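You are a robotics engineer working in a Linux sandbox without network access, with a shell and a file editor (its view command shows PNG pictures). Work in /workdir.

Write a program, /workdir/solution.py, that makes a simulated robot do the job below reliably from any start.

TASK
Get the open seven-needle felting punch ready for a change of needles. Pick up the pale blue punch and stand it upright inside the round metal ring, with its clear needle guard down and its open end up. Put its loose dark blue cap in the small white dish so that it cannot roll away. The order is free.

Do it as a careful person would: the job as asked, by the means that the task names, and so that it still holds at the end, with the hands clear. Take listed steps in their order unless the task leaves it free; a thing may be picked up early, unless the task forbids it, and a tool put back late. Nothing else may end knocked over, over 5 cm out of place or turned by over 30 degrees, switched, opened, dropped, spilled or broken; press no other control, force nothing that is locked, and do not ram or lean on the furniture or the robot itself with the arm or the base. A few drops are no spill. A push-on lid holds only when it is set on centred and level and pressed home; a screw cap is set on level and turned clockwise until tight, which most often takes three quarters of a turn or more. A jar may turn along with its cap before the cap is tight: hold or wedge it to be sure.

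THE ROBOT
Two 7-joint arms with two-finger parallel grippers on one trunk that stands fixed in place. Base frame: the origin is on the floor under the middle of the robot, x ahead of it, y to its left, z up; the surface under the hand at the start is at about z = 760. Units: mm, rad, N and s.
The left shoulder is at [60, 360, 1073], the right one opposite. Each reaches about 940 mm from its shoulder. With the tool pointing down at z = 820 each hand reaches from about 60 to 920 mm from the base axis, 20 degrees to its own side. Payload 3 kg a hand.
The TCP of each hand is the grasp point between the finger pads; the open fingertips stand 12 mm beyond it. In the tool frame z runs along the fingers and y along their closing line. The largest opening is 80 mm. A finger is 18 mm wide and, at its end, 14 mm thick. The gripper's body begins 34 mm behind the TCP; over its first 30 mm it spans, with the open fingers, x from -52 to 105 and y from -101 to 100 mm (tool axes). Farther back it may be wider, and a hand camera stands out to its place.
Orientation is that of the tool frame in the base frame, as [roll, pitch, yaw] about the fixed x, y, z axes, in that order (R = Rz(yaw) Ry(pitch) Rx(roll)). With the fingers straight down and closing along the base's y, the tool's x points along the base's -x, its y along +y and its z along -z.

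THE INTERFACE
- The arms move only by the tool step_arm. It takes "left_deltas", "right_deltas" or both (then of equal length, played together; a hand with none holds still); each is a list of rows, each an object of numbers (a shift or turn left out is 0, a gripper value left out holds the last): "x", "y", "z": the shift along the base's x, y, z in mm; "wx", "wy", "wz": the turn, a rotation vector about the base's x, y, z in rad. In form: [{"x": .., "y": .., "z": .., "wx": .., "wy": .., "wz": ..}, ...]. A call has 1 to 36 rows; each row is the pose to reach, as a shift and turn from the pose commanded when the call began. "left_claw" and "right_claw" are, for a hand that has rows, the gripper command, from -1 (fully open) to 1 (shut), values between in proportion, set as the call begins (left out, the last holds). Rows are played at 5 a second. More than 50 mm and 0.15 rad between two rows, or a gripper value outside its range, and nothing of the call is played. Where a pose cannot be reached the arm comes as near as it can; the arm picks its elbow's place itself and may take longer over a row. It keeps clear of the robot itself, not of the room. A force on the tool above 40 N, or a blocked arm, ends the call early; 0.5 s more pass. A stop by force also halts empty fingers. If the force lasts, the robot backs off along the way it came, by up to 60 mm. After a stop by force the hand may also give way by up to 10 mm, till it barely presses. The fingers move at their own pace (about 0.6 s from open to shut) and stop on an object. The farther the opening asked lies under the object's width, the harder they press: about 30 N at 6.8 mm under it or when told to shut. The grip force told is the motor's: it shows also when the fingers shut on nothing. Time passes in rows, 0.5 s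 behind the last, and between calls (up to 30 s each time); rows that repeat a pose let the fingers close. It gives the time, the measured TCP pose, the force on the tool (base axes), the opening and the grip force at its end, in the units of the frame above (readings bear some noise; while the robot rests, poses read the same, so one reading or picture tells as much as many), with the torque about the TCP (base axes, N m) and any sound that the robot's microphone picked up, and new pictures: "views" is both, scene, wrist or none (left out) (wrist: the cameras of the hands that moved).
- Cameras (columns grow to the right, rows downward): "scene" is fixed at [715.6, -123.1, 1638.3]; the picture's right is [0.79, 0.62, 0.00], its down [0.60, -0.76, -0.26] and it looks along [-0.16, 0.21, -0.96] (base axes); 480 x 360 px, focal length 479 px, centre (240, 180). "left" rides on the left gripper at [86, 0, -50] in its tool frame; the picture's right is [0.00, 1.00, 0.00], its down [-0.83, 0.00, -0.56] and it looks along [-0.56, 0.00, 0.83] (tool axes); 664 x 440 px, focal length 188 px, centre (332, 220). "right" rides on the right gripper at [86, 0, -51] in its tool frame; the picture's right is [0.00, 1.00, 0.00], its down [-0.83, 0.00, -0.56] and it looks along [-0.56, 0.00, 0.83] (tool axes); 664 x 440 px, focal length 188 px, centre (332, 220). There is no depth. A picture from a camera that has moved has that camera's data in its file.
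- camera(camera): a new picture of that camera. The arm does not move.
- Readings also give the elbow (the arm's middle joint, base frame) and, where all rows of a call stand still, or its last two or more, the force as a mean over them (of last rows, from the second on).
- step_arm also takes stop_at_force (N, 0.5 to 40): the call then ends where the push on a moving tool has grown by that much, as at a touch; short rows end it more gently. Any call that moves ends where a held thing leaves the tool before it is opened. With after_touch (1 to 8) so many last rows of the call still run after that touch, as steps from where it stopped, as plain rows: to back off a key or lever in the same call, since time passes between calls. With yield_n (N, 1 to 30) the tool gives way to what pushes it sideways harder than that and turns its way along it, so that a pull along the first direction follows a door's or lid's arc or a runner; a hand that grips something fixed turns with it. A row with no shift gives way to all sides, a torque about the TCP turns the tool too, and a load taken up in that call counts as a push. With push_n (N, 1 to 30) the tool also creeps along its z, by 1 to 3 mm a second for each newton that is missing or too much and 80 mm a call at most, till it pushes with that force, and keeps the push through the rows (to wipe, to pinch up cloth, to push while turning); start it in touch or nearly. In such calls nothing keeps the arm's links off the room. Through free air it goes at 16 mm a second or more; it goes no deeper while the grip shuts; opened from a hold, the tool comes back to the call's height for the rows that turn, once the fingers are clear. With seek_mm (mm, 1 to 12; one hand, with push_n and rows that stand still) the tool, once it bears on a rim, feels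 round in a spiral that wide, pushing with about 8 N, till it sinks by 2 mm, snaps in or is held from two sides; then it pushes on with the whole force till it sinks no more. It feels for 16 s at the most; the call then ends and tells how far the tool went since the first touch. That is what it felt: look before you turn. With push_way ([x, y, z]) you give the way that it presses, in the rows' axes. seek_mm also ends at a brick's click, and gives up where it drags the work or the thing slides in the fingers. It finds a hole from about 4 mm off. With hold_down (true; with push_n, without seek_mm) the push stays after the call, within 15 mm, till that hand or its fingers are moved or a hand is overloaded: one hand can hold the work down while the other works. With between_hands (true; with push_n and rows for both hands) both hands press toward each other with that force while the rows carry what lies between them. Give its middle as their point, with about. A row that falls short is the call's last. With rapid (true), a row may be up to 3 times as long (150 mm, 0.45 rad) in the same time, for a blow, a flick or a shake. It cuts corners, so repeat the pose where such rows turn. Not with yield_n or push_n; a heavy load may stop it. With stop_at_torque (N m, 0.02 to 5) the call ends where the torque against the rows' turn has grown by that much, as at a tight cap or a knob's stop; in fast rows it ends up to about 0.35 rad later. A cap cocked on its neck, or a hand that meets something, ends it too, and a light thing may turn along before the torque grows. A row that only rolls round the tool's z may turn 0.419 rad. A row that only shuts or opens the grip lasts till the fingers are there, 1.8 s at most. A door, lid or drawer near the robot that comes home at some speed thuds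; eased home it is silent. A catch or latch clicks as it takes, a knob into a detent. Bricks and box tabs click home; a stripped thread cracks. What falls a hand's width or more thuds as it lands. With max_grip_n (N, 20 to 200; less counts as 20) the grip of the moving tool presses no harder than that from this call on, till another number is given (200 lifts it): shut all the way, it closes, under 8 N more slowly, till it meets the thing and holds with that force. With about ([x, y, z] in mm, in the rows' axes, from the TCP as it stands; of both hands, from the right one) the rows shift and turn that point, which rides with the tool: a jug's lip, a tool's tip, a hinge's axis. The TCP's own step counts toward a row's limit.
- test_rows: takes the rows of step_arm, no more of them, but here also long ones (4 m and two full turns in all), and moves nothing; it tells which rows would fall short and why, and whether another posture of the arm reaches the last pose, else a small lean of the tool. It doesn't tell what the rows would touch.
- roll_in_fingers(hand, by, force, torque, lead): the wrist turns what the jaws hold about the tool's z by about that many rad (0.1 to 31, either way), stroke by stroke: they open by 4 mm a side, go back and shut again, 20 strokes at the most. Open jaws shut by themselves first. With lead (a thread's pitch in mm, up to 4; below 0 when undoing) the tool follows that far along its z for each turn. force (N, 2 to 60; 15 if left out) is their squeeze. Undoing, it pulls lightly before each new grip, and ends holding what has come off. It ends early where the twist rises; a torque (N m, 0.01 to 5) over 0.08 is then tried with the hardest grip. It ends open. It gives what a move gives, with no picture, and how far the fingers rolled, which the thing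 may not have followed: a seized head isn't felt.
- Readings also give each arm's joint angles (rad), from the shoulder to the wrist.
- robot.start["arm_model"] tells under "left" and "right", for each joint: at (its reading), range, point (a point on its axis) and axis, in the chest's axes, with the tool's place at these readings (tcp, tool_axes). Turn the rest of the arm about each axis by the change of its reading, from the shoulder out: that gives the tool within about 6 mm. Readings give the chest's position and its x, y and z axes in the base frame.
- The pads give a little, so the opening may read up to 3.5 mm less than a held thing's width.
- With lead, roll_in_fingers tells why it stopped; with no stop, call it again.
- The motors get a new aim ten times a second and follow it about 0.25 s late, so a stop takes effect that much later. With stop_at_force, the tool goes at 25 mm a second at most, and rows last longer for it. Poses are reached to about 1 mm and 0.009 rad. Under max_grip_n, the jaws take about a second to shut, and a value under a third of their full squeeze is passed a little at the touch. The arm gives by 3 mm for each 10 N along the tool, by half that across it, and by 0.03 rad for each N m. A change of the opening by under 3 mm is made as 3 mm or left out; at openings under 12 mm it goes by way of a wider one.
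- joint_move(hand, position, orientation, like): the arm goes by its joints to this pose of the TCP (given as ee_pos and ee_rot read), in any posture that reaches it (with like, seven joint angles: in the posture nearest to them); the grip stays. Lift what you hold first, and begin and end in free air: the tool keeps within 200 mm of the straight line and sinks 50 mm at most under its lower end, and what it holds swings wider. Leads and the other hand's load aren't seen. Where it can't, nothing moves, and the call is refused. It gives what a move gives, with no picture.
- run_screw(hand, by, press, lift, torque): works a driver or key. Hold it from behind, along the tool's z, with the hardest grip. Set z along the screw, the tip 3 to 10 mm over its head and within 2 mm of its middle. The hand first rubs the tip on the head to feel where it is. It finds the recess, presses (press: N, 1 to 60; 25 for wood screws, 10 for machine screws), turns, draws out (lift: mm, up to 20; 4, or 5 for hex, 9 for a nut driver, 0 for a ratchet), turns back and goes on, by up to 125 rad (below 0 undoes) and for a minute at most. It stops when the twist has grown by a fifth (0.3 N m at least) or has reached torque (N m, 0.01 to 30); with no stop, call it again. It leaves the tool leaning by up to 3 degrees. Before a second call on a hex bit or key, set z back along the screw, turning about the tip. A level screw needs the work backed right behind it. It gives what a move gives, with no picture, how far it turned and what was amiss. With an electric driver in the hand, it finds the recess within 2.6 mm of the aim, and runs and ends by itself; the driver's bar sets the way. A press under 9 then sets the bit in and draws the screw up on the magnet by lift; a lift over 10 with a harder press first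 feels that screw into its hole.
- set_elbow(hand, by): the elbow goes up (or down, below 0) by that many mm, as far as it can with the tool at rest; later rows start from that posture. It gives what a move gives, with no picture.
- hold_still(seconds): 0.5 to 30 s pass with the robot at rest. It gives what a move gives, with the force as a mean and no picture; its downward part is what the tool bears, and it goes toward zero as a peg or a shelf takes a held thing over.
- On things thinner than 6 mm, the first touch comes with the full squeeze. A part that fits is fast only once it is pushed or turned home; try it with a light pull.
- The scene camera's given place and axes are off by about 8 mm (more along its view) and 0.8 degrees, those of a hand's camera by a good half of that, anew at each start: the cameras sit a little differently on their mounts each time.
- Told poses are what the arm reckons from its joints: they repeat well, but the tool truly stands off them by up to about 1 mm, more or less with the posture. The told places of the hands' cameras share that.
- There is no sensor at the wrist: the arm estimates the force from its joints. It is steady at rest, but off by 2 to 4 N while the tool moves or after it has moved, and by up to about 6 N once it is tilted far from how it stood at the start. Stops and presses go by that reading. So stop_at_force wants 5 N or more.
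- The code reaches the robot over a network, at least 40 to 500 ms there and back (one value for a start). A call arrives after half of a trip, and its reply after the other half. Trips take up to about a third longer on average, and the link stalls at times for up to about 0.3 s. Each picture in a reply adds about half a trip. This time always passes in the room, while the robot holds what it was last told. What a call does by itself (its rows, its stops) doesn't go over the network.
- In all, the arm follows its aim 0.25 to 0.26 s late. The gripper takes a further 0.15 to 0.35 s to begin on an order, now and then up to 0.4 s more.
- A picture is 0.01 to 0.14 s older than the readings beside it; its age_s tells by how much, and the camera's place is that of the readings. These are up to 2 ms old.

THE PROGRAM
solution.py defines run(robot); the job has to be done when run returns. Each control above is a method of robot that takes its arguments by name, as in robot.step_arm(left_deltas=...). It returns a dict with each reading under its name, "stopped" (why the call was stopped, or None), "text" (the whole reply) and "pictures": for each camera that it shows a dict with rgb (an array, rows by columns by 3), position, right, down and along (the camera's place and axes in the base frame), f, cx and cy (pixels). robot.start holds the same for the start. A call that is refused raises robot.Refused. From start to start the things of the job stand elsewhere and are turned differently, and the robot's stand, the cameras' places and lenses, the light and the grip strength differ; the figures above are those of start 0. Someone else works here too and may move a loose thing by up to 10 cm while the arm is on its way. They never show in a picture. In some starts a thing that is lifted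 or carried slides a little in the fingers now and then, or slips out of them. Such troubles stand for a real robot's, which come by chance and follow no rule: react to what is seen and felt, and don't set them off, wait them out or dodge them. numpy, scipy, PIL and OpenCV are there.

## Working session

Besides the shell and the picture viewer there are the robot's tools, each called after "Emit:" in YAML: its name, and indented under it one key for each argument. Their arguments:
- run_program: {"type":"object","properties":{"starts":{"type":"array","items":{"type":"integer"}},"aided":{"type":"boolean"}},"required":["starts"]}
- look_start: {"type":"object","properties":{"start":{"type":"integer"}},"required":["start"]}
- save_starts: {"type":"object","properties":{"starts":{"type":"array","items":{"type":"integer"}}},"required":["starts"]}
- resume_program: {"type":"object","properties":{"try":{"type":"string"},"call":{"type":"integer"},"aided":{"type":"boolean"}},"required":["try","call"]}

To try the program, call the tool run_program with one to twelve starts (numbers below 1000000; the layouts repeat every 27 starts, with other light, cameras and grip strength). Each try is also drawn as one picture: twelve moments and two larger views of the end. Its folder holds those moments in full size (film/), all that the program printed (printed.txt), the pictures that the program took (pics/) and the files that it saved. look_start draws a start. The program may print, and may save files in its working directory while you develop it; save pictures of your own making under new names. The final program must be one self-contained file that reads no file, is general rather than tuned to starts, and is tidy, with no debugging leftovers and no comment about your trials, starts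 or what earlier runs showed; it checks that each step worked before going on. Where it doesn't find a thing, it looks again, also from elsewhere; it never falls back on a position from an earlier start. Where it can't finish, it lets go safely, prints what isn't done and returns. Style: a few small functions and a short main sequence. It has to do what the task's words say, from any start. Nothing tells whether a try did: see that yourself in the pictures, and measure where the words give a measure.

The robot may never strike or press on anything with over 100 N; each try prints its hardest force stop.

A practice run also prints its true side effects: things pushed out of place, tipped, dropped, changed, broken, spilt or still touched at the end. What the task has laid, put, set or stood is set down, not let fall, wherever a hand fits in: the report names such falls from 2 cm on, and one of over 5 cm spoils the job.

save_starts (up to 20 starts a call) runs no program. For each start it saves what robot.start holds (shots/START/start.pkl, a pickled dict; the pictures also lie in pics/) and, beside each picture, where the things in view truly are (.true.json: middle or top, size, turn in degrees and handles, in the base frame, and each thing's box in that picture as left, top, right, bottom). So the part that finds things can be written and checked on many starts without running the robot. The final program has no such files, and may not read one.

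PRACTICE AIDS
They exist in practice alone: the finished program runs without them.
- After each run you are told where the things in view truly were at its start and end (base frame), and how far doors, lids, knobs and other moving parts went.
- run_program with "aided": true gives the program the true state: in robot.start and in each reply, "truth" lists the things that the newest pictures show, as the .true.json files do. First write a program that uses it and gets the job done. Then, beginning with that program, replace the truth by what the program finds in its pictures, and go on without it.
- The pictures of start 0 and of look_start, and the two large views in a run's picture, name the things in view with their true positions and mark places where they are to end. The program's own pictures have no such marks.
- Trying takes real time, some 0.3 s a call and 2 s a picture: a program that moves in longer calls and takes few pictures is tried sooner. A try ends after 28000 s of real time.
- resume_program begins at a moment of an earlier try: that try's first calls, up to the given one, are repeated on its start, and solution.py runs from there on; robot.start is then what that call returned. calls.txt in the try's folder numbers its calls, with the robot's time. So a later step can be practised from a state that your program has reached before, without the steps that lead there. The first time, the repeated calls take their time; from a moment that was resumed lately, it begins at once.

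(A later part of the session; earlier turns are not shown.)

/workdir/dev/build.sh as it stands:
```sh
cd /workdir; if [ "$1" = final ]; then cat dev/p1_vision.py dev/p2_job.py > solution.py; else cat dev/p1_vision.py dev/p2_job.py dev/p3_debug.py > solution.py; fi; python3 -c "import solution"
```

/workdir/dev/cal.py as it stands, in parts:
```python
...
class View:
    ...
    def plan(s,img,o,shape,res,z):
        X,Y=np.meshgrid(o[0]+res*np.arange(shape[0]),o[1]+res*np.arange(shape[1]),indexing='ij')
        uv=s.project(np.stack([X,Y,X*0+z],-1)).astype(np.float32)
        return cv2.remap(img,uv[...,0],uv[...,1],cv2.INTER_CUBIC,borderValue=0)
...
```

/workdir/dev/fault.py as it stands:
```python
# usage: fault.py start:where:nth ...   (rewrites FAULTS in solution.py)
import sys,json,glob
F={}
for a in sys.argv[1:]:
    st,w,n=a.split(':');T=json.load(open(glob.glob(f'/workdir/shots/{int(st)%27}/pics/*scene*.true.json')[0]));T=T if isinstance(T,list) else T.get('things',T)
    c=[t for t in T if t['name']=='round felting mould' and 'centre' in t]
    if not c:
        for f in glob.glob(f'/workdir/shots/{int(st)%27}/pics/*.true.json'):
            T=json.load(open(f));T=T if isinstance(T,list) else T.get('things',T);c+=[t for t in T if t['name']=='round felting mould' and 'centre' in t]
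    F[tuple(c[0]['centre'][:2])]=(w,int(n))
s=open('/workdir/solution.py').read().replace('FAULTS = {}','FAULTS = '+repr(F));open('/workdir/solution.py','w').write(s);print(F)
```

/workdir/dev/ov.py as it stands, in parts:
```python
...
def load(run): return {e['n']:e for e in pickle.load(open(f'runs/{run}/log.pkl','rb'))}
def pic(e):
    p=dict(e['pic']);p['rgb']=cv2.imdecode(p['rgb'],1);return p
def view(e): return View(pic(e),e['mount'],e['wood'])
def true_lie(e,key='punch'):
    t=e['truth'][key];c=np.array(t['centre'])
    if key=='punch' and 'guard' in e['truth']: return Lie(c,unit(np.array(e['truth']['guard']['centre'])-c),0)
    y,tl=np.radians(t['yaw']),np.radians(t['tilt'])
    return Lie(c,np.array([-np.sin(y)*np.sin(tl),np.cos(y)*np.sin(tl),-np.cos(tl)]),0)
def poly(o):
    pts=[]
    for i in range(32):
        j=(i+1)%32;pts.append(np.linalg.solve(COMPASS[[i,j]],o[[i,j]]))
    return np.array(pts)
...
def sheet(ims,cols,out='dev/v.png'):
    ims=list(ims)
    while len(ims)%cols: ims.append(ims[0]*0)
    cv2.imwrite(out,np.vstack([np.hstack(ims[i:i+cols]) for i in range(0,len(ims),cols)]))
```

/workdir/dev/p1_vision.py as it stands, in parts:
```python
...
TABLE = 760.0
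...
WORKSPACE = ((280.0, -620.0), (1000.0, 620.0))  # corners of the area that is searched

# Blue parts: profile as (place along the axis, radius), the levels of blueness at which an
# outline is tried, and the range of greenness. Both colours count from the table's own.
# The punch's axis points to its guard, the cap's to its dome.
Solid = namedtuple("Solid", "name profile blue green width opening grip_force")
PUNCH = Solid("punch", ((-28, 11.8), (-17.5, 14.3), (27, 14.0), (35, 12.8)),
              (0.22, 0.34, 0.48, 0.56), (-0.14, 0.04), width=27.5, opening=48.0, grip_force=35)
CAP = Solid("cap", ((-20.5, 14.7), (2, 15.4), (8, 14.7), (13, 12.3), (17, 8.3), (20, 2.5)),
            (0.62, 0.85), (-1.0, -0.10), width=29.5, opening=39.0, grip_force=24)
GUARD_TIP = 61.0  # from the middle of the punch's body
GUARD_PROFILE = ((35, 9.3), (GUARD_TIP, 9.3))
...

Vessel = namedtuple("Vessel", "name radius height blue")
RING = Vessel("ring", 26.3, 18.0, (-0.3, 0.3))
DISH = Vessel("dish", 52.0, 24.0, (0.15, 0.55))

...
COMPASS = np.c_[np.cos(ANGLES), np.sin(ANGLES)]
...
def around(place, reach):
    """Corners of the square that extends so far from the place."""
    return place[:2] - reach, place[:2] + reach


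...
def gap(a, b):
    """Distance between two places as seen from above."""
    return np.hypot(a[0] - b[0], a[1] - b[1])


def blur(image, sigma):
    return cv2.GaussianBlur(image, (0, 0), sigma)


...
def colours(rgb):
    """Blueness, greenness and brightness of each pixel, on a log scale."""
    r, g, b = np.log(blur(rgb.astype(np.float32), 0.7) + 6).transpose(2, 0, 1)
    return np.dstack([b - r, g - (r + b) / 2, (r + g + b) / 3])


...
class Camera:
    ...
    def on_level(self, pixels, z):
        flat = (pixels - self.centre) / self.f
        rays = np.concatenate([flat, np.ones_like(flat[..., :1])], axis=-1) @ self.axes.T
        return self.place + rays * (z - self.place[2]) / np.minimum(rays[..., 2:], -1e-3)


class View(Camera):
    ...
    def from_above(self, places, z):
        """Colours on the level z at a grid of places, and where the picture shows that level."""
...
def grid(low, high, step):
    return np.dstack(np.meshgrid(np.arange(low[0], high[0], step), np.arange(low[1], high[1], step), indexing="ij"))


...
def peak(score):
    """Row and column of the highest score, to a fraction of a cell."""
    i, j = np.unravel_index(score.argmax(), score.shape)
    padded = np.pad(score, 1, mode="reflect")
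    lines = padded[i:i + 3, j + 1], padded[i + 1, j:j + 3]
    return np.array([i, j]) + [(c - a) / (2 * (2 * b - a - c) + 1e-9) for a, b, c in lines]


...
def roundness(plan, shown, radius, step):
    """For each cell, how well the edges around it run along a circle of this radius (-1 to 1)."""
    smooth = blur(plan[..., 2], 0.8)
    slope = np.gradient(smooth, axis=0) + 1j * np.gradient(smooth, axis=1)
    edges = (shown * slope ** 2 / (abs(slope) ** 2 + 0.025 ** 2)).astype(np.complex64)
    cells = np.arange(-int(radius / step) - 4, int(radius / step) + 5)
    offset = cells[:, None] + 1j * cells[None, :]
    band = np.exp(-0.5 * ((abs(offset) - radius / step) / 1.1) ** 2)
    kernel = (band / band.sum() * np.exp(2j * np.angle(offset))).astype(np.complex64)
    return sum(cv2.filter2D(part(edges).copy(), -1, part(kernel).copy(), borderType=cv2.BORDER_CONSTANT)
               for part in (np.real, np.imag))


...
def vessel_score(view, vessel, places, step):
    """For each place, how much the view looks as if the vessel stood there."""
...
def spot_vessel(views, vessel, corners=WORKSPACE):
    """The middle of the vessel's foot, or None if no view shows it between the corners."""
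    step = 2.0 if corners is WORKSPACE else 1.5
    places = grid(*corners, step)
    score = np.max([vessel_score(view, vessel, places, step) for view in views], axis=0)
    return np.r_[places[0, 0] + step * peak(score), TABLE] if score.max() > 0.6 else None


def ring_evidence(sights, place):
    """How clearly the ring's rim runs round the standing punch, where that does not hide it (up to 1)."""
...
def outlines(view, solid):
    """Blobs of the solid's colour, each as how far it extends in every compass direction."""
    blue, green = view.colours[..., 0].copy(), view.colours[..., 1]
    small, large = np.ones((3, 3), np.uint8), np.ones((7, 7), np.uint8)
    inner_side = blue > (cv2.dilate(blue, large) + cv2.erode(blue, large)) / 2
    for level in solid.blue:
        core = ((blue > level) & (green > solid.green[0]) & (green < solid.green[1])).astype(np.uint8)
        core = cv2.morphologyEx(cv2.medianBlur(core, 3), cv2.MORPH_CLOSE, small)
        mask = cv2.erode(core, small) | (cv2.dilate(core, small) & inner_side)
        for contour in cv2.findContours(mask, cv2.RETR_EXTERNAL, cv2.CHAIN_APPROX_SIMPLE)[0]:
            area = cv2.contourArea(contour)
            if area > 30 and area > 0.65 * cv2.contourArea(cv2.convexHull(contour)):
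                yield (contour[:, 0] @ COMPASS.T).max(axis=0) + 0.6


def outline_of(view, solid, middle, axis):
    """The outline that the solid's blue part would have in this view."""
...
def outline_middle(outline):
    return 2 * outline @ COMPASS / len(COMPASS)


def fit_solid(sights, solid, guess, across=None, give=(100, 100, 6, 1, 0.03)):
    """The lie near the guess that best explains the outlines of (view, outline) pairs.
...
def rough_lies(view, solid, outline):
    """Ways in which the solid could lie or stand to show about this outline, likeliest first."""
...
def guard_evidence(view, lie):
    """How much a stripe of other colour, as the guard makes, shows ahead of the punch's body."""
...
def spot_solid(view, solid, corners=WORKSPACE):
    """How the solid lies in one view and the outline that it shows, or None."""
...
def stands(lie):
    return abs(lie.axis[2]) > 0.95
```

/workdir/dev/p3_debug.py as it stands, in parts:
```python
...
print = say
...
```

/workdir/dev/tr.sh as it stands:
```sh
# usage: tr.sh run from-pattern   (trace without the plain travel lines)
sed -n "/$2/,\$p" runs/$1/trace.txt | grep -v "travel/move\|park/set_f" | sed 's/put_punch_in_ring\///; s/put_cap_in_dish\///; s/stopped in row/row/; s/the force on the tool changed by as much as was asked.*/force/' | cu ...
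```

```bash
cd /workdir; cat > /tmp/a.py <<'E'
import sys;sys.path.insert(0,'/workdir/dev')
from ov import *
ims=[]
for r in ('013_start22','013_start10','013_start3','013_start7'):
    L=load(r)
    es=[e for e in L.values() if 'sight_vessel' in e['who']]
    for e in es[:1]:
        im=pic(e)['rgb'][...,::-1].copy()
        v=view(e);d=np.array(e['truth']['dish']['centre'])
        pl=grid(*around(d,30),1.5);top,shown=v.from_above(grid(*around(d,100),1.5),784)
        print(r,e['pose'],roundness(top,shown,52,1.5).max().round(2),vessel_score(v,DISH,grid(*around(d,100),1.5),1.5).max().round(2),top[66,50],top[50,66],top[80,66],top[66,80])
        ims.append(im)
sheet(ims,2)
E
python3 /tmp/a.py
```

```text
013_start22 [ 476.3 -157.   819.7    0.     0.     0. ] 0.53 0.53 [0.3 0.  0.3] [0.3 0.  0. ] [ 0.3  0.  -0.1] [ 0.3  0.  -0. ]
013_start10 [ 503.  -179.6  819.7    0.     0.     0. ] 0.49 0.49 [0.3 0.  0.1] [ 0.2  0.  -0.2] [ 0.2  0.  -0.2] [ 0.2  0.  -0.2]
013_start3 [ 574.3 -132.4  819.8    0.     0.     0. ] 0.56 0.56 [ 0.3  0.  -0.1] [ 0.2  0.  -0.1] [ 0.3  0.  -0.2] [ 0.2  0.  -0.2]
013_start7 [ 515.2 -409.4  819.9   -0.     0.    -0. ] 0.67 0.67 [ 0.4 -0.   0.3] [ 0.3  0.  -0. ] [ 0.3  0.  -0.2] [ 0.3  0.  -0.1]
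```

View /workdir/dev/v.png

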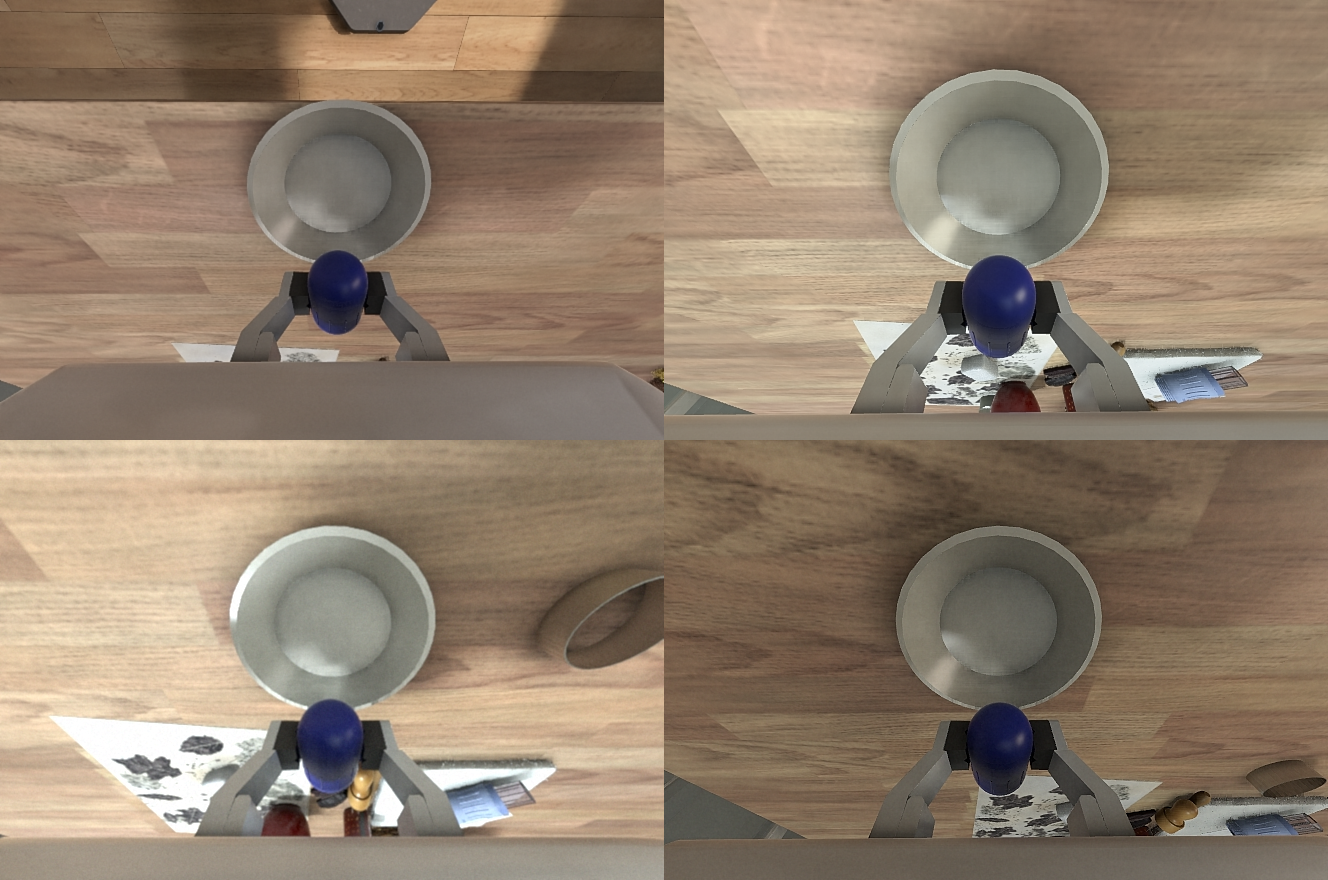

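```bash
cd /workdir; nproc; cat > /tmp/b.py <<'E'
import sys,glob;sys.path.insert(0,'/workdir/dev')
from ov import *
import p1_vision as V
from multiprocessing import Pool
def cands(view, solid):
    out=[]
    for outline in outlines(view, solid):
        place = view.on_level(outline_middle(outline), TABLE + 18)[:2]
        if (place < WORKSPACE[0]).any() or (place > WORKSPACE[1]).any(): continue
        best=None
        for guess in rough_lies(view, solid, outline)[:5]:
            if guess.misfit < 0.25 * outline.mean():
                lie = fit_solid([(view, outline)], solid, guess)
                doubt = lie.misfit / (0.5 + 0.025 * outline.mean())
                support = guard_evidence(view, lie) if solid is PUNCH and not stands(lie) else 0.0
                if doubt<1 and (best is None or doubt-.5*support<best[0]):
                    px=outline_middle(outline);m=np.zeros(view.colours.shape[:2],np.uint8);cv2.fillConvexPoly(m,np.round(poly(outline-1)).astype(np.int32),1)
                    c=view.colours[m>0]
                    if len(c): best=(doubt-.5*support,doubt,support,outline.mean(),lie.middle,np.median(c,0),c.std(0),stands(lie))
        if best: out.append(best)
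    return out
def job(run):
    L=load(run);res=[];T={}
    for e in L.values():
        T.update(e['truth'])
        if 'search' in e['who']:
            v=view(e)
            res.append((run,e['n'],e['hand'],{k:np.array(t['centre']) for k,t in T.items()},set(e['truth']),cands(v,PUNCH),cands(v,CAP)))
    return res
if __name__=='__main__':
    cv2.setNumThreads(1)
    runs=[os.path.basename(os.path.dirname(p)) for p in sorted(glob.glob('runs/01[0-3]*/log.pkl')+glob.glob('runs/009*/log.pkl'))]
    with Pool(4) as P: R=sum(P.map(job,runs,1),[])
    pickle.dump(R,open('/tmp/cands.pkl','wb'));print(len(R))
E
time OMP_NUM_THREADS=1 python3 /tmp/b.py
```

```text
2
647
real	4m31.817s
user	8m29.098s
sys	0m6.121s
```

```bash
cd /workdir; cat > /tmp/c.py <<'E'
import pickle,numpy as np
np.set_printoptions(precision=2,suppress=True,linewidth=170)
R=pickle.load(open('/tmp/cands.pkl','rb'))
for idx,key in ((5,'punch'),(6,'cap')):
    tp=[];fp=[]
    for r in R:
        if key not in r[4]:
            t=None
        else: t=r[3][key]
        for c in r[idx]:
            f=np.r_[c[:4],c[5],c[6],c[7]]
            if t is not None and np.hypot(*(c[4]-t)[:2])<40: tp.append(f)
            elif t is None and key in r[3] and np.hypot(*(c[4]-r[3][key])[:2])<40: tp.append(f)
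            else: fp.append((r[:3],c[4].round(),f,t))
    tp=np.array(tp);print(key,len(tp),len(fp),'  net doubt support size | b g l | sb sg sl | stands')
    for q in (0,1,5,50,95,99,100): print(q,np.percentile(tp,q,axis=0))
    for x in fp[:45]: print(x[0][0],x[0][1],x[0][2][0],x[1],x[2],x[3] is not None)
E
python3 /tmp/c.py
```

```text
punch 1420 423   net doubt support size | b g l | sb sg sl | stands
0 [-0.04  0.23  0.    6.21  0.51 -0.08 -0.39  0.04  0.01  0.13  0.  ]
1 [ 0.06  0.29  0.    6.57  0.53 -0.08 -0.29  0.04  0.01  0.14  0.  ]
5 [ 0.16  0.35  0.    6.88  0.56 -0.08 -0.21  0.05  0.01  0.16  0.  ]
50 [ 0.42  0.54  0.3  11.17  0.62 -0.06  0.13  0.09  0.01  0.21  0.  ]
95 [ 0.67  0.83  0.6  20.    0.67 -0.05  0.36  0.15  0.02  0.36  1.  ]
99 [ 0.79  0.95  0.6  26.02  0.69 -0.04  0.43  0.15  0.02  0.42  1.  ]
100 [ 0.95  0.99  0.6  26.37  0.74 -0.03  0.5   0.21  0.03  0.53  1.  ]
009_start1 54 r [801. 219. 780.] [ 0.7   0.71  0.02  8.15  0.34  0.01 -0.13  0.02  0.    0.22  0.  ] True
009_start1 54 r [ 875. -216.  774.] [ 0.6   0.9   0.6   7.1   0.34 -0.05 -0.28  0.07  0.05  0.22  0.  ] True
009_start2 64 l [ 529. -322.  779.] [ 0.92  0.95  0.06 13.31  0.64 -0.12  0.01  0.34  0.13  0.41  0.  ] True
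009_start2 65 r [ 897. -244.  790.] [ 0.83  0.96  0.26  9.63  0.27 -0.07 -0.06  0.2   0.09  0.38  0.  ] True
009_start3 18 r [ 846. -189.  788.] [ 0.72  0.96  0.47  9.74  0.27 -0.07 -0.18  0.15  0.07  0.32  0.  ] True
009_start4 18 r [ 905. -185.  785.] [ 0.76  0.91  0.3   9.12  0.27 -0.07 -0.06  0.17  0.07  0.35  0.  ] True
009_start5 18 r [ 905. -185.  784.] [ 0.75  0.92  0.34  9.09  0.3  -0.07 -0.07  0.17  0.08  0.33  0.  ] True
009_start5 18 r [ 915. -181.  778.] [ 0.51  0.74  0.47  7.98  0.33 -0.06 -0.03  0.09  0.04  0.23  0.  ] True
009_start6 18 r [ 908. -239.  781.] [ 0.75  1.    0.5   9.07  0.34 -0.06 -0.26  0.12  0.05  0.31  0.  ] True
009_start6 19 l [ 786. -371.  777.] [ 0.74  0.99  0.49  6.89  0.34 -0.    0.28  0.02  0.01  0.23  0.  ] True
009_start6 47 l [ 786. -371.  777.] [ 0.74  0.99  0.5   6.89  0.34 -0.    0.26  0.02  0.01  0.23  0.  ] True
009_start6 49 r [ 878. -246.  802.] [ 0.9   1.    0.2  10.07  0.33 -0.06 -0.11  0.21  0.08  0.39  0.  ] True
009_start6 49 r [ 906. -240.  783.] [ 0.77  0.98  0.42  9.19  0.35 -0.05 -0.05  0.11  0.06  0.32  0.  ] True
009_start6 49 r [ 880. -429.  772.] [ 0.73  0.89  0.33  8.49  0.34 -0.01  0.18  0.02  0.01  0.41  0.  ] True
009_start6 61 l [ 791. -376.  777.] [ 0.64  0.94  0.6   6.71  0.34 -0.    0.19  0.02  0.01  0.23  0.  ] True
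009_start6 63 r [ 906. -241.  783.] [ 0.71  0.97  0.51  9.19  0.34 -0.06 -0.19  0.14  0.07  0.33  0.  ] True
009_start6 63 r [ 884. -429.  770.] [ 0.76  0.94  0.37  8.47  0.34 -0.01  0.17  0.02  0.01  0.44  0.  ] True
010_start10 18 r [ 850. -131.  783.] [ 0.5   0.65  0.3   9.22  0.27 -0.07 -0.32  0.18  0.09  0.43  0.  ] True
010_start11 18 r [ 904. -186.  785.] [ 0.68  0.91  0.45  9.57  0.32 -0.06 -0.15  0.17  0.08  0.32  0.  ] True
010_start11 18 r [ 909. -184.  782.] [ 0.58  0.83  0.5   8.75  0.34 -0.05 -0.11  0.1   0.05  0.23  0.  ] True
010_start11 20 r [ 904. -186.  785.] [ 0.69  0.92  0.46  9.55  0.32 -0.06 -0.06  0.17  0.07  0.32  0.  ] True
010_start11 20 r [ 910. -184.  781.] [ 0.51  0.81  0.6   8.61  0.35 -0.06 -0.04  0.1   0.05  0.23  0.  ] True
010_start11 50 r [ 906. -185.  784.] [ 0.61  0.8   0.38  9.43  0.32 -0.06 -0.17  0.18  0.08  0.35  0.  ] True
010_start11 50 r [ 910. -184.  781.] [ 0.54  0.79  0.49  8.64  0.36 -0.06 -0.14  0.1   0.05  0.26  0.  ] True
010_start11 64 r [ 903. -185.  785.] [ 0.75  0.95  0.39  9.38  0.33 -0.06 -0.22  0.15  0.06  0.27  0.  ] True
010_start11 64 r [ 911. -182.  781.] [ 0.58  0.85  0.54  8.57  0.36 -0.06 -0.2   0.11  0.05  0.25  0.  ] True
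010_start11 126 r [ 905. -183.  784.] [ 0.7   0.89  0.39  9.51  0.33 -0.06 -0.07  0.2   0.08  0.35  0.  ] True
010_start11 126 r [ 910. -182.  782.] [ 0.63  0.91  0.56  8.75  0.36 -0.06 -0.03  0.12  0.05  0.26  0.  ] True
010_start11 186 r [ 905. -185.  784.] [ 0.63  0.8   0.35  9.25  0.33 -0.07 -0.18  0.19  0.08  0.33  0.  ] True
010_start11 186 r [ 910. -182.  781.] [ 0.62  0.82  0.41  8.62  0.36 -0.06 -0.16  0.13  0.06  0.25  0.  ] True
010_start11 246 r [ 907. -184.  783.] [ 0.63  0.82  0.37  9.22  0.33 -0.07 -0.15  0.18  0.08  0.33  0.  ] True
010_start11 246 r [ 913. -182.  779.] [ 0.39  0.63  0.47  8.33  0.36 -0.06 -0.11  0.1   0.05  0.25  0.  ] True
010_start11 306 r [ 906. -185.  783.] [ 0.66  0.8   0.28  9.15  0.33 -0.06 -0.14  0.18  0.08  0.31  0.  ] True
010_start11 306 r [ 912. -183.  780.] [ 0.57  0.74  0.35  8.42  0.36 -0.06 -0.12  0.11  0.05  0.24  0.  ] True
010_start11 366 r [ 903. -185.  785.] [ 0.77  0.95  0.34  9.38  0.33 -0.06 -0.04  0.14  0.06  0.26  0.  ] True
010_start11 366 r [ 911. -182.  781.] [ 0.62  0.88  0.52  8.55  0.36 -0.06 -0.02  0.08  0.04  0.18  0.  ] True
010_start11 425 l [ 923. -470.  780.] [ 0.56  0.58  0.04  7.77  0.34 -0.01  0.56  0.01  0.    0.01  0.  ] True
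010_start11 426 r [ 905. -186.  784.] [ 0.68  0.85  0.35  9.38  0.34 -0.07 -0.19  0.19  0.09  0.33  0.  ] True
010_start11 426 r [ 909. -184.  782.] [ 0.61  0.82  0.41  8.76  0.37 -0.06 -0.16  0.11  0.05  0.25  0.  ] True
010_start12 19 r [ 901. -186.  787.] [ 0.8   0.97  0.33  9.36  0.31 -0.06 -0.16  0.16  0.08  0.32  0.  ] True
010_start12 19 r [ 915. -181.  779.] [ 0.45  0.73  0.56  8.2   0.34 -0.05 -0.13  0.09  0.05  0.24  0.  ] True
010_start12 19 r [ 881. -321.  779.] [ 0.71  0.76  0.09  9.4   0.34 -0.    0.41  0.01  0.01  0.23  0.  ] True
010_start12 49 r [ 902. -186.  786.] [ 0.67  0.84  0.34  9.15  0.29 -0.07 -0.23  0.15  0.07  0.27  0.  ] True
010_start12 49 r [ 915. -179.  778.] [ 0.73  0.88  0.31  7.97  0.34 -0.05 -0.21  0.08  0.04  0.23  0.  ] True
010_start12 49 r [ 686. -300.  781.] [ 0.68  0.77  0.19 12.79  0.35 -0.    0.4   0.02  0.01  0.31  0.  ] True
cap 890 2   net doubt support size | b g l | sb sg sl | stands
0 [ 0.27  0.27  0.    5.4   0.97 -0.41 -0.82  0.13  0.04  0.14  0.  ]
1 [ 0.3   0.3   0.    6.47  1.   -0.39 -0.77  0.13  0.04  0.17  0.  ]
5 [ 0.36  0.36  0.    6.83  1.01 -0.38 -0.68  0.14  0.05  0.18  0.  ]
50 [ 0.52  0.52  0.    8.3   1.16 -0.33 -0.5   0.18  0.06  0.24  0.  ]
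95 [ 0.75  0.75  0.   12.11  1.32 -0.27 -0.28  0.25  0.08  0.5   0.  ]
99 [ 0.91  0.91  0.   20.56  1.39 -0.26 -0.21  0.27  0.09  0.57  1.  ]
100 [ 0.98  0.98  0.   22.67  1.53 -0.26 -0.17  0.28  0.09  0.58  1.  ]
013_start7 64 l [ 470. -461.  757.] [ 0.66  0.66  0.   13.82  1.07 -0.28 -0.46  0.17  0.05  0.22  0.  ] True
013_start7 64 l [ 470. -461.  757.] [ 0.66  0.66  0.   13.82  1.07 -0.28 -0.46  0.17  0.05  0.22  0.  ] True
```

```bash
cd /workdir; cat >> /tmp/c.py <<'E'
E
sed -i 's/for x in fp\[:45\]: print/print("fp b",np.percentile([x[2][4] for x in fp],[50,75,90,95]));fp=[x for x in fp if x[2][4]>0.40];print(len(fp))\n    for x in fp[:40]: print/' /tmp/c.py; python3 /tmp/c.py | sed -n '9,52p'
```

```text
fp b [0.34 0.35 0.36 0.37]
17
009_start2 64 l [ 529. -322.  779.] [ 0.92  0.95  0.06 13.31  0.64 -0.12  0.01  0.34  0.13  0.41  0.  ] True
010_start14 115 l [ 961. -578.  777.] [0.83 0.88 0.1  4.93 0.48 0.02 0.79 0.01 0.01 0.01 0.  ] True
010_start7 47 l [ 501. -413.  776.] [ 0.74  0.8   0.1  13.08  0.72 -0.14 -0.31  0.36  0.14  0.38  0.  ] True
012_start22 252 r [587. 278. 850.] [ 0.92  0.92  0.   19.93  0.61 -0.07  0.04  0.16  0.01  0.24  1.  ] True
012_start22 278 r [587. 272. 851.] [ 0.89  0.89  0.   19.91  0.62 -0.07 -0.04  0.16  0.01  0.24  1.  ] True
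012_start22 284 r [574. 315. 839.] [ 0.6   0.6   0.   21.87  0.6  -0.07 -0.05  0.17  0.01  0.21  1.  ] True
012_start22 302 r [588. 273. 851.] [ 0.89  0.89  0.   19.85  0.61 -0.07 -0.03  0.16  0.01  0.24  1.  ] True
012_start22 328 r [587. 270. 852.] [ 0.95  0.95  0.   19.97  0.61 -0.07  0.04  0.16  0.01  0.25  1.  ] True
012_start22 369 r [576. 298. 841.] [ 0.86  0.86  0.   13.81  0.6  -0.07 -0.08  0.13  0.01  0.24  1.  ] True
012_start22 374 r [588. 281. 848.] [ 0.91  0.91  0.   19.64  0.61 -0.07  0.05  0.15  0.01  0.25  1.  ] True
012_start22 400 r [587. 279. 848.] [ 0.96  0.96  0.   19.72  0.61 -0.07 -0.04  0.16  0.01  0.24  1.  ] True
012_start23 176 l [718. 276. 863.] [ 0.96  0.96  0.   12.34  0.58 -0.07  0.01  0.16  0.01  0.33  1.  ] True
012_start23 179 l [740. 256. 858.] [ 0.97  0.97  0.   18.34  0.6  -0.07 -0.05  0.2   0.02  0.44  1.  ] True
012_start26 195 r [626. 277. 836.] [ 0.82  0.82  0.   13.06  0.58 -0.08  0.06  0.14  0.01  0.24  1.  ] True
013_start23 132 l [712. 274. 868.] [ 0.96  0.96  0.   12.55  0.58 -0.07  0.04  0.16  0.01  0.35  1.  ] True
013_start23 139 l [729. 269. 856.] [ 0.87  0.87  0.   12.06  0.58 -0.07 -0.01  0.15  0.01  0.33  1.  ] True
013_start23 146 l [705. 277. 872.] [ 1.    1.    0.   12.83  0.58 -0.07 -0.02  0.17  0.01  0.36  1.  ] True
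cap 890 2   net doubt support size | b g l | sb sg sl | stands
0 [ 0.27  0.27  0.    5.4   0.97 -0.41 -0.82  0.13  0.04  0.14  0.  ]
1 [ 0.3   0.3   0.    6.47  1.   -0.39 -0.77  0.13  0.04  0.17  0.  ]
5 [ 0.36  0.36  0.    6.83  1.01 -0.38 -0.68  0.14  0.05  0.18  0.  ]
50 [ 0.52  0.52  0.    8.3   1.16 -0.33 -0.5   0.18  0.06  0.24  0.  ]
95 [ 0.75  0.75  0.   12.11  1.32 -0.27 -0.28  0.25  0.08  0.5   0.  ]
99 [ 0.91  0.91  0.   20.56  1.39 -0.26 -0.21  0.27  0.09  0.57  1.  ]
100 [ 0.98  0.98  0.   22.67  1.53 -0.26 -0.17  0.28  0.09  0.58  1.  ]
fp b [1.07 1.07 1.07 1.07]
2
013_start7 64 l [ 470. -461.  757.] [ 0.66  0.66  0.   13.82  1.07 -0.28 -0.46  0.17  0.05  0.22  0.  ] True
013_start7 64 l [ 470. -461.  757.] [ 0.66  0.66  0.   13.82  1.07 -0.28 -0.46  0.17  0.05  0.22  0.  ] True
```

```bash
cd /workdir; cat > /tmp/d.py <<'E'
import sys,glob;sys.path.insert(0,'/workdir/dev')
from ov import *
import p1_vision as V
from multiprocessing import Pool
def rnd(plan, shown, radius, step, w):
    smooth = blur(plan, 0.8) * w
    slope = np.gradient(smooth, axis=0) + 1j * np.gradient(smooth, axis=1)
    edges = (shown * (slope ** 2).sum(2) / ((abs(slope) ** 2).sum(2) + 0.025 ** 2)).astype(np.complex64)
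    cells = np.arange(-int(radius / step) - 4, int(radius / step) + 5)
    offset = cells[:, None] + 1j * cells[None, :]
    band = np.exp(-0.5 * ((abs(offset) - radius / step) / 1.1) ** 2)
    kernel = (band / band.sum() * np.exp(2j * np.angle(offset))).astype(np.complex64)
    return sum(cv2.filter2D(part(edges).copy(), -1, part(kernel).copy(), borderType=cv2.BORDER_CONSTANT) for part in (np.real, np.imag))
WS=[(0,0,1),(1,0,1),(2,0,1),(2,0,.5)]
def job(run):
    L=load(run);res=[];ns=0
    for e in L.values():
        kind='sight' if 'sight_vessel' in e['who'] else 'search' if 'search' in e['who'] else 'inspect' if 'inspect' in e['who'] else None
        if kind is None: continue
        if kind=='search':
            ns+=1
            if ns>4: continue
        v=view(e)
        for vessel in (DISH,RING):
            if vessel.name not in e['truth']: continue
            t=np.array(e['truth'][vessel.name]['centre'])
            if kind=='search': corners,step=WORKSPACE,2.0
            else:
                if gap(t,e['pose'])>130 or (kind=='inspect' and (vessel is RING or gap(t,e['truth'].get('cap',{'centre':[0,0]})['centre'])>40)): continue
                corners,step=around(t,180),1.5
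            pl=grid(*corners,step);near=np.linalg.norm(pl-t[:2],axis=2)<20;row=[]
            for w in WS:
                V.roundness=lambda *a:rnd(*a,np.array(w,np.float32))
                s=V.vessel_score(v,vessel,pl,step);row.append((s[near].max(),s[np.linalg.norm(pl-t[:2],axis=2)>30].max(),gap(pl[0,0]+step*peak(s),t)))
            res.append((run,e['n'],kind,vessel.name,gap(t,v.place),np.array(row),e['pose']))
    return res
if __name__=='__main__':
    cv2.setNumThreads(1)
    runs=[os.path.basename(os.path.dirname(p)) for p in sorted(glob.glob('runs/01[0-3]*/log.pkl')+glob.glob('runs/009*/log.pkl'))]
    with Pool(2) as P: R=sum(P.map(job,runs,1),[])
    pickle.dump(R,open('/tmp/ves.pkl','wb'));print(len(R))
    np.set_printoptions(precision=2)
    for name in ('dish','ring'):
        for kind in ('search','sight','inspect'):
            A=np.array([r[5] for r in R if r[2]==kind and r[3]==name and (kind!='search' or r[4]<330) and (kind!='sight' or r[5][0,0]>.35)])
            if not len(A): continue
            print(name,kind,len(A))
            for i,w in enumerate(WS): print('  ',w,'true',np.percentile(A[:,i,0],[0,5,25,50]),'false',np.percentile(A[:,i,1],[50,95,100]),'err',np.percentile(A[:,i,2],[50,90]))
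E
time OMP_NUM_THREADS=1 python3 /tmp/d.py
```

```text
493
dish search 36
   (0, 0, 1) true [0.76 0.78 0.8  0.82] false [0.3  0.33 0.33] err [1.15 2.15]
   (1, 0, 1) true [0.83 0.84 0.86 0.86] false [0.32 0.35 0.35] err [1.51 2.24]
   (2, 0, 1) true [0.87 0.88 0.9  0.91] false [0.35 0.38 0.38] err [1.88 2.59]
   (2, 0, 0.5) true [0.84 0.85 0.88 0.89] false [0.33 0.38 0.39] err [1.82 2.76]
dish sight 49
   (0, 0, 1) true [0.49 0.51 0.57 0.8 ] false [0.11 0.16 0.2 ] err [0.84 2.68]
   (1, 0, 1) true [0.6  0.62 0.72 0.86] false [0.12 0.18 0.21] err [1.05 2.28]
   (2, 0, 1) true [0.63 0.68 0.77 0.9 ] false [0.12 0.19 0.22] err [1.11 2.6 ]
   (2, 0, 0.5) true [0.64 0.68 0.76 0.88] false [0.1  0.18 0.2 ] err [1.13 2.39]
dish inspect 105
   (0, 0, 1) true [0.46 0.78 0.82 0.84] false [0.15 0.25 0.27] err [1.05 1.76]
   (1, 0, 1) true [0.48 0.83 0.88 0.89] false [0.16 0.26 0.28] err [1.27 1.9 ]
   (2, 0, 1) true [0.51 0.86 0.92 0.93] false [0.18 0.27 0.3 ] err [1.36 1.94]
   (2, 0, 0.5) true [0.5  0.84 0.9  0.91] false [0.16 0.26 0.29] err [1.36 1.9 ]
ring search 44
   (0, 0, 1) true [0.66 0.7  0.72 0.75] false [0.33 0.54 0.62] err [2.03 3.82]
   (1, 0, 1) true [0.7  0.75 0.78 0.82] false [0.33 0.54 0.62] err [2.16 4.21]
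   (2, 0, 1) true [0.73 0.78 0.83 0.88] false [0.34 0.54 0.61] err [2.58 4.81]
   (2, 0, 0.5) true [0.64 0.68 0.75 0.86] false [0.33 0.46 0.5 ] err [2.91 4.99]
ring sight 48
   (0, 0, 1) true [0.38 0.68 0.74 0.76] false [0.27 0.38 0.44] err [1.66 3.01]
   (1, 0, 1) true [0.4  0.74 0.81 0.83] false [0.27 0.39 0.44] err [1.54 3.12]
   (2, 0, 1) true [0.42 0.77 0.87 0.88] false [0.3  0.39 0.42] err [1.39 3.16]
   (2, 0, 0.5) true [0.39 0.73 0.81 0.86] false [0.28 0.37 0.39] err [1.25 3.25]
real	3m42.730s
user	6m43.379s
sys	0m22.658s
```

```bash
cd /workdir; python3 - <<'E'
p='/workdir/dev/p1_vision.py';s=open(p).read()
def rep(a,b):
    global s
    assert s.count(a)==1,(s.count(a),a)
    s=s.replace(a,b)
rep('''    smooth = blur(plan[..., 2], 0.8)
    slope = np.gradient(smooth, axis=0) + 1j * np.gradient(smooth, axis=1)
    edges = (shown * slope ** 2 / (abs(slope) ** 2 + 0.025 ** 2)).astype(np.complex64)
''','''    smooth = blur(plan, 0.8) * [2, 0, 1]
    slope = np.gradient(smooth, axis=0) + 1j * np.gradient(smooth, axis=1)
    edges = (shown * (slope ** 2).sum(axis=2) / ((abs(slope) ** 2).sum(axis=2) + 0.025 ** 2)).astype(np.complex64)
''')
rep('''if score.max() > 0.6 else None


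def ring_evidence''','''if score.max() > vessel.least_score else None


def ring_evidence''')
rep('''Vessel = namedtuple("Vessel", "name radius height blue")
RING = Vessel("ring", 26.3, 18.0, (-0.3, 0.3))
DISH = Vessel("dish", 52.0, 24.0, (0.15, 0.55))''','''Vessel = namedtuple("Vessel", "name radius height blue least_score")
RING = Vessel("ring", 26.3, 18.0, (-0.3, 0.3), 0.65)
DISH = Vessel("dish", 52.0, 24.0, (0.15, 0.55), 0.5)''')
open(p,'w').write(s)
E
cat > /tmp/e.py <<'E'
import sys,glob;sys.path.insert(0,'/workdir/dev')
from ov import *
from multiprocessing import Pool
def job(run):
    L=load(run);res=[];ev=[];prev=None
    for e in L.values():
        if not any(k in e['who'] for k in ('inspect','reach_round')): continue
        v=view(e);sight=None
        for solid in (PUNCH,CAP):
            if solid.name not in e['truth']: continue
            lie=true_lie(e,solid.name)
            if gap(lie.middle,e['pose'])>110: continue
            o=outline_of(v,solid,lie.middle,lie.axis)
            c=[(np.abs(x-o).mean(),x) for x in outlines(v,solid)]
            if not c: continue
            d,x=min(c,key=lambda a:a[0])
            if d>5: continue
            m=np.zeros(v.colours.shape[:2],np.uint8);cv2.fillConvexPoly(m,np.round(poly(x-.6)).astype(np.int32),1);col=v.colours[m>0]
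            g=(col[:,1]>solid.green[0])&(col[:,1]<solid.green[1])
            res.append((solid.name,run,e['n'],[(g&(col[:,0]>l)).mean() for l in ((.38,.42,.46) if solid is PUNCH else (.7,.8,.9))]))
            if solid is PUNCH and stands(lie): sight=(v,x)
        if sight and prev and 'inspect' in e['who']:
            lie=true_lie(e);ev.append((run,e['n'],gap(lie.middle,e['truth']['ring']['centre']),ring_evidence([prev,sight],lie.middle)));prev=None
        else: prev=sight
    return res,ev
if __name__=='__main__':
    cv2.setNumThreads(1)
    runs=[os.path.basename(os.path.dirname(p)) for p in sorted(glob.glob('runs/01[0-3]*/log.pkl')+glob.glob('runs/009*/log.pkl'))]
    with Pool(2) as P: R=P.map(job,runs,1)
    np.set_printoptions(precision=2)
    res=sum((r[0] for r in R),[]);ev=sum((r[1] for r in R),[])
    for n in ('punch','cap'):
        A=np.array([r[3] for r in res if r[0]==n]);print(n,len(A));print(np.percentile(A,[0,1,5,50],axis=0))
    print('in',np.percentile([x[3] for x in ev if x[2]<16],[0,5,50,100]),'out',[x for x in ev if x[2]>=16])
E
time OMP_NUM_THREADS=1 python3 /tmp/e.py
```

```text
punch 481
[[0.84 0.82 0.74]
 [0.89 0.86 0.8 ]
 [0.92 0.89 0.86]
 [0.96 0.94 0.92]]
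cap 201
[[0.93 0.87 0.78]
 [0.93 0.87 0.8 ]
 [0.94 0.88 0.82]
 [0.97 0.93 0.88]]
in [0.78 0.8  0.87 0.91] out [('013_start3', 154, np.float64(81.83520025025906), np.float32(0.15665777)), ('013_start3', 162, np.float64(81.83520025025906), np.float32(0.15591443))]
real	0m12.984s
user	0m20.583s
sys	0m3.495s
```

```bash
cd /workdir; python3 - <<'E'
p='/workdir/dev/p1_vision.py';s=open(p).read()
def rep(a,b):
    global s
    assert s.count(a)==1,(s.count(a),a)
    s=s.replace(a,b)
rep('''# Blue parts: profile as (place along the axis, radius), the levels of blueness at which an
# outline is tried, and the range of greenness. Both colours count from the table's own.
# The punch's axis points to its guard, the cap's to its dome.
Solid = namedtuple("Solid", "name profile blue green width opening grip_force")
PUNCH = Solid("punch", ((-28, 11.8), (-17.5, 14.3), (27, 14.0), (35, 12.8)),
              (0.22, 0.34, 0.48, 0.56), (-0.14, 0.04), width=27.5, opening=48.0, grip_force=35)
CAP = Solid("cap", ((-20.5, 14.7), (2, 15.4), (8, 14.7), (13, 12.3), (17, 8.3), (20, 2.5)),
            (0.62, 0.85), (-1.0, -0.10), width=29.5, opening=39.0, grip_force=24)
''','''# Blue parts: profile as (place along the axis, radius), the levels of blueness at which an outline
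# is tried, the blueness that most of the part exceeds, and the range of greenness. Both colours
# count from the table's own. The punch's axis points to its guard, the cap's to its dome.
Solid = namedtuple("Solid", "name profile levels blue green width opening grip_force")
PUNCH = Solid("punch", ((-28, 11.8), (-17.5, 14.3), (27, 14.0), (35, 12.8)),
              (0.22, 0.34, 0.48, 0.56), 0.42, (-0.14, 0.04), width=27.5, opening=48.0, grip_force=35)
CAP = Solid("cap", ((-20.5, 14.7), (2, 15.4), (8, 14.7), (13, 12.3), (17, 8.3), (20, 2.5)),
            (0.62, 0.85), 0.7, (-1.0, -0.10), width=29.5, opening=39.0, grip_force=24)
''')
rep('''    for level in solid.blue:
        core = ((blue > level) & (green > solid.green[0]) & (green < solid.green[1])).astype(np.uint8)
        core = cv2.morphologyEx(cv2.medianBlur(core, 3), cv2.MORPH_CLOSE, small)
        mask = cv2.erode(core, small) | (cv2.dilate(core, small) & inner_side)
        for contour in cv2.findContours(mask, cv2.RETR_EXTERNAL, cv2.CHAIN_APPROX_SIMPLE)[0]:
            area = cv2.contourArea(contour)
            if area > 30 and area > 0.65 * cv2.contourArea(cv2.convexHull(contour)):
                yield (contour[:, 0] @ COMPASS.T).max(axis=0) + 0.6
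''','''    blue[(green < solid.green[0]) | (green > solid.green[1])] = 0
    for level in solid.levels:
        core = cv2.morphologyEx(cv2.medianBlur((blue > level).astype(np.uint8), 3), cv2.MORPH_CLOSE, small)
        mask = cv2.erode(core, small) | (cv2.dilate(core, small) & inner_side)
        for contour in cv2.findContours(mask, cv2.RETR_EXTERNAL, cv2.CHAIN_APPROX_SIMPLE)[0]:
            if cv2.contourArea(contour) > max(30, 0.65 * cv2.contourArea(cv2.convexHull(contour))):
                inside = cv2.fillPoly(np.zeros_like(mask), [contour], 1) > 0
                if (blue[inside] > solid.blue).mean() > 0.5:
                    yield (contour[:, 0] @ COMPASS.T).max(axis=0) + 0.6
''')
open(p,'w').write(s)
E
cat > /tmp/f.py <<'E'
import sys,glob;sys.path.insert(0,'/workdir/dev')
from ov import *
from multiprocessing import Pool
def job(run):
    L=load(run);res=[];seen=set()
    es=[e for e in L.values() if 'search' in e['who']]
    for a,b in zip(es[::2],es[1::2]):
        T={**a['truth'],**b['truth']}
        key=(tuple(a['pose'][:2].round(-1)),)+tuple(tuple(np.round(T[k]['centre'],-1)) for k in ('cap','punch') if k in T)
        if key in seen: continue
        seen.add(key);vs=[view(a),view(b)]
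        for solid in (PUNCH,CAP):
            f=[x for x in (spot_solid(v,solid) for v in vs) if x]
            p=min(f,key=lambda x:x[0].misfit/x[1].mean())[0].middle if f else None
            t=T.get(solid.name,{}).get('centre')
            res.append((run,a['n'],solid.name,p,t))
    return res
if __name__=='__main__':
    cv2.setNumThreads(1)
    runs=[os.path.basename(os.path.dirname(p)) for p in sorted(glob.glob('runs/01[0-3]*/log.pkl')+glob.glob('runs/009*/log.pkl'))]
    with Pool(2) as P: R=sum(P.map(job,runs,1),[])
    print(len(R),np.percentile([gap(r[3],r[4]) for r in R if r[3] is not None and r[4] is not None],[50,90,99,100]))
    for r in R:
        if (r[3] is None)!=(r[4] is None) or (r[3] is not None and gap(r[3],r[4])>25): print(r)
E
time OMP_NUM_THREADS=1 python3 /tmp/f.py; sh dev/tr.sh 013_start10 "injected miss" | grep -B12 -A3 "dish moved" | cut -c1-150
```

```text
304 [  8.3  20.2  32.5 283.7]
('010_start12', 19, 'cap', array([ 747.2, -126. ,  778.8]), [548.0, -328.0, 778.0])
('010_start13', 60, 'punch', array([501.5,  90.1, 779.9]), [490.0, 118.0, 821.0])
('010_start15', 19, 'cap', None, [726.0, -126.0, 775.0])
('010_start15', 135, 'cap', None, [713.0, -124.0, 775.0])
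('010_start15', 195, 'cap', None, [701.0, -123.0, 776.0])
('010_start17', 251, 'cap', None, [702.0, -136.0, 775.0])
('010_start7', 62, 'punch', array([808.8, -48.2, 776.3]), [670.0, -79.0, 821.0])
('011_start19', 17, 'punch', array([812.3,  36.9, 772.1]), [794.0, 19.0, 786.0])
('012_start22', 47, 'cap', None, [137.0, 121.0, 66.0])
('012_start22', 50, 'cap', None, [137.0, 121.0, 66.0])
('012_start22', 56, 'cap', None, [137.0, 121.0, 66.0])
('012_start22', 62, 'cap', None, [137.0, 121.0, 66.0])
('012_start22', 68, 'cap', None, [137.0, 121.0, 66.0])
('012_start22', 239, 'cap', None, [137.0, 121.0, 66.0])
('012_start22', 249, 'cap', None, [137.0, 121.0, 66.0])
('012_start22', 255, 'cap', None, [137.0, 121.0, 66.0])
('012_start22', 261, 'cap', None, [137.0, 121.0, 66.0])
('012_start22', 267, 'cap', None, [137.0, 121.0, 66.0])
('012_start23', 179, 'punch', array([807.2, 260.6, 783.1]), [781.0, 258.0, 821.0])
('013_start7', 64, 'cap', array([ 470.2, -461.2,  757.5]), [480.0, -411.0, 778.0])
  !! injected miss dish
   = sight_vessel dish [ 467.8 -178.6  760. ] | true ([469.0, -179.0, 772.0], -69.0, 0)
370 t784 r lay_in_dish/move [ 557. -179.  904.] q [ 0.4  0.2 -0.   2.3  0.   0.7  0.3] w 29.4 Fz 0.4  
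371 t791 r lay_in_dish/set_down/feel [ 558. -179.  788.] q [ 0.4  0.5 -0.   2.3  0.   0.4  0.3] w 29.2 Fz 0.6  
372 t794 r lay_in_dish/set_down/feel [ 558. -179.  783.] q [ 0.4  0.5 -0.   2.3  0.   0.4  0.3] w 29.2 Fz -1.1 STOP row 13 (right hand): force
373 t796 r h/lay_in_dish/set_down/release/set_fingers [ 558. -179.  783.] q [ 0.4  0.5 -0.   2.3  0.   0.4  0.3] w 39.1 Fz -1.4  
374 t799 r lay_in_dish/set_down/move [ 558. -178.  843.] q [ 0.4  0.3 -0.   2.3  0.   0.5  0.3] w 39.1 Fz -0.6  
   = search None cap [ 559.5 -178.4  776.1] dish [ 468.6 -179.8  760. ] punch [500.4 272.4 824.6] | true None
   = inspect cap Lie([ 559.5 -178.   775.6] [-99.9   1.3   5.1] m0.57) | true ([561.0, -179.0, 775.0], -90.0, 90)
384 test take_cap/reachable_style/can_reach ok
385 t820 r p_in_dish/take_cap/reach_round/set_fingers [ 604. -200.  910.] q [ 0.2  0.3  0.   2.2 -0.   0.7 -0.3] w 39.1 Fz -0.9  
  !! dish moved [469.0, -179.0, 772.0] [412.0, -226.0, 772.0]
389 t827 r take_cap/reach_round/move [ 547. -177.  814.] q [ 0.4  0.4 -0.   2.3  0.1  0.5  0.3] w 39.1 Fz 0.0  
390 t829 r take_cap/reach_round/feel [ 546. -178.  778.] q [ 0.4  0.5 -0.   2.3  0.1  0.4  0.3] w 39.1 Fz -1.1  
   = reach_round cap Lie([ 559.5 -178.1  775.1] [-99.9   2.2   4.7] m0.56) | true ([561.0, -179.0, 775.0], -90.0, 90)
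real	0m48.927s
user	1m32.240s
sys	0m1.659s
```

```bash
cd /workdir; sh dev/build.sh; python3 dev/fault.py 22:lay_in_dish/move:2 14:sight_vessel/move:2 8:carry_over_ring/move:2 
```

```text
{(591.0, 350.0): ('lay_in_dish/move', 2), (558.0, 158.0): ('sight_vessel/move', 2), (507.0, 217.0): ('carry_over_ring/move', 2)}
```

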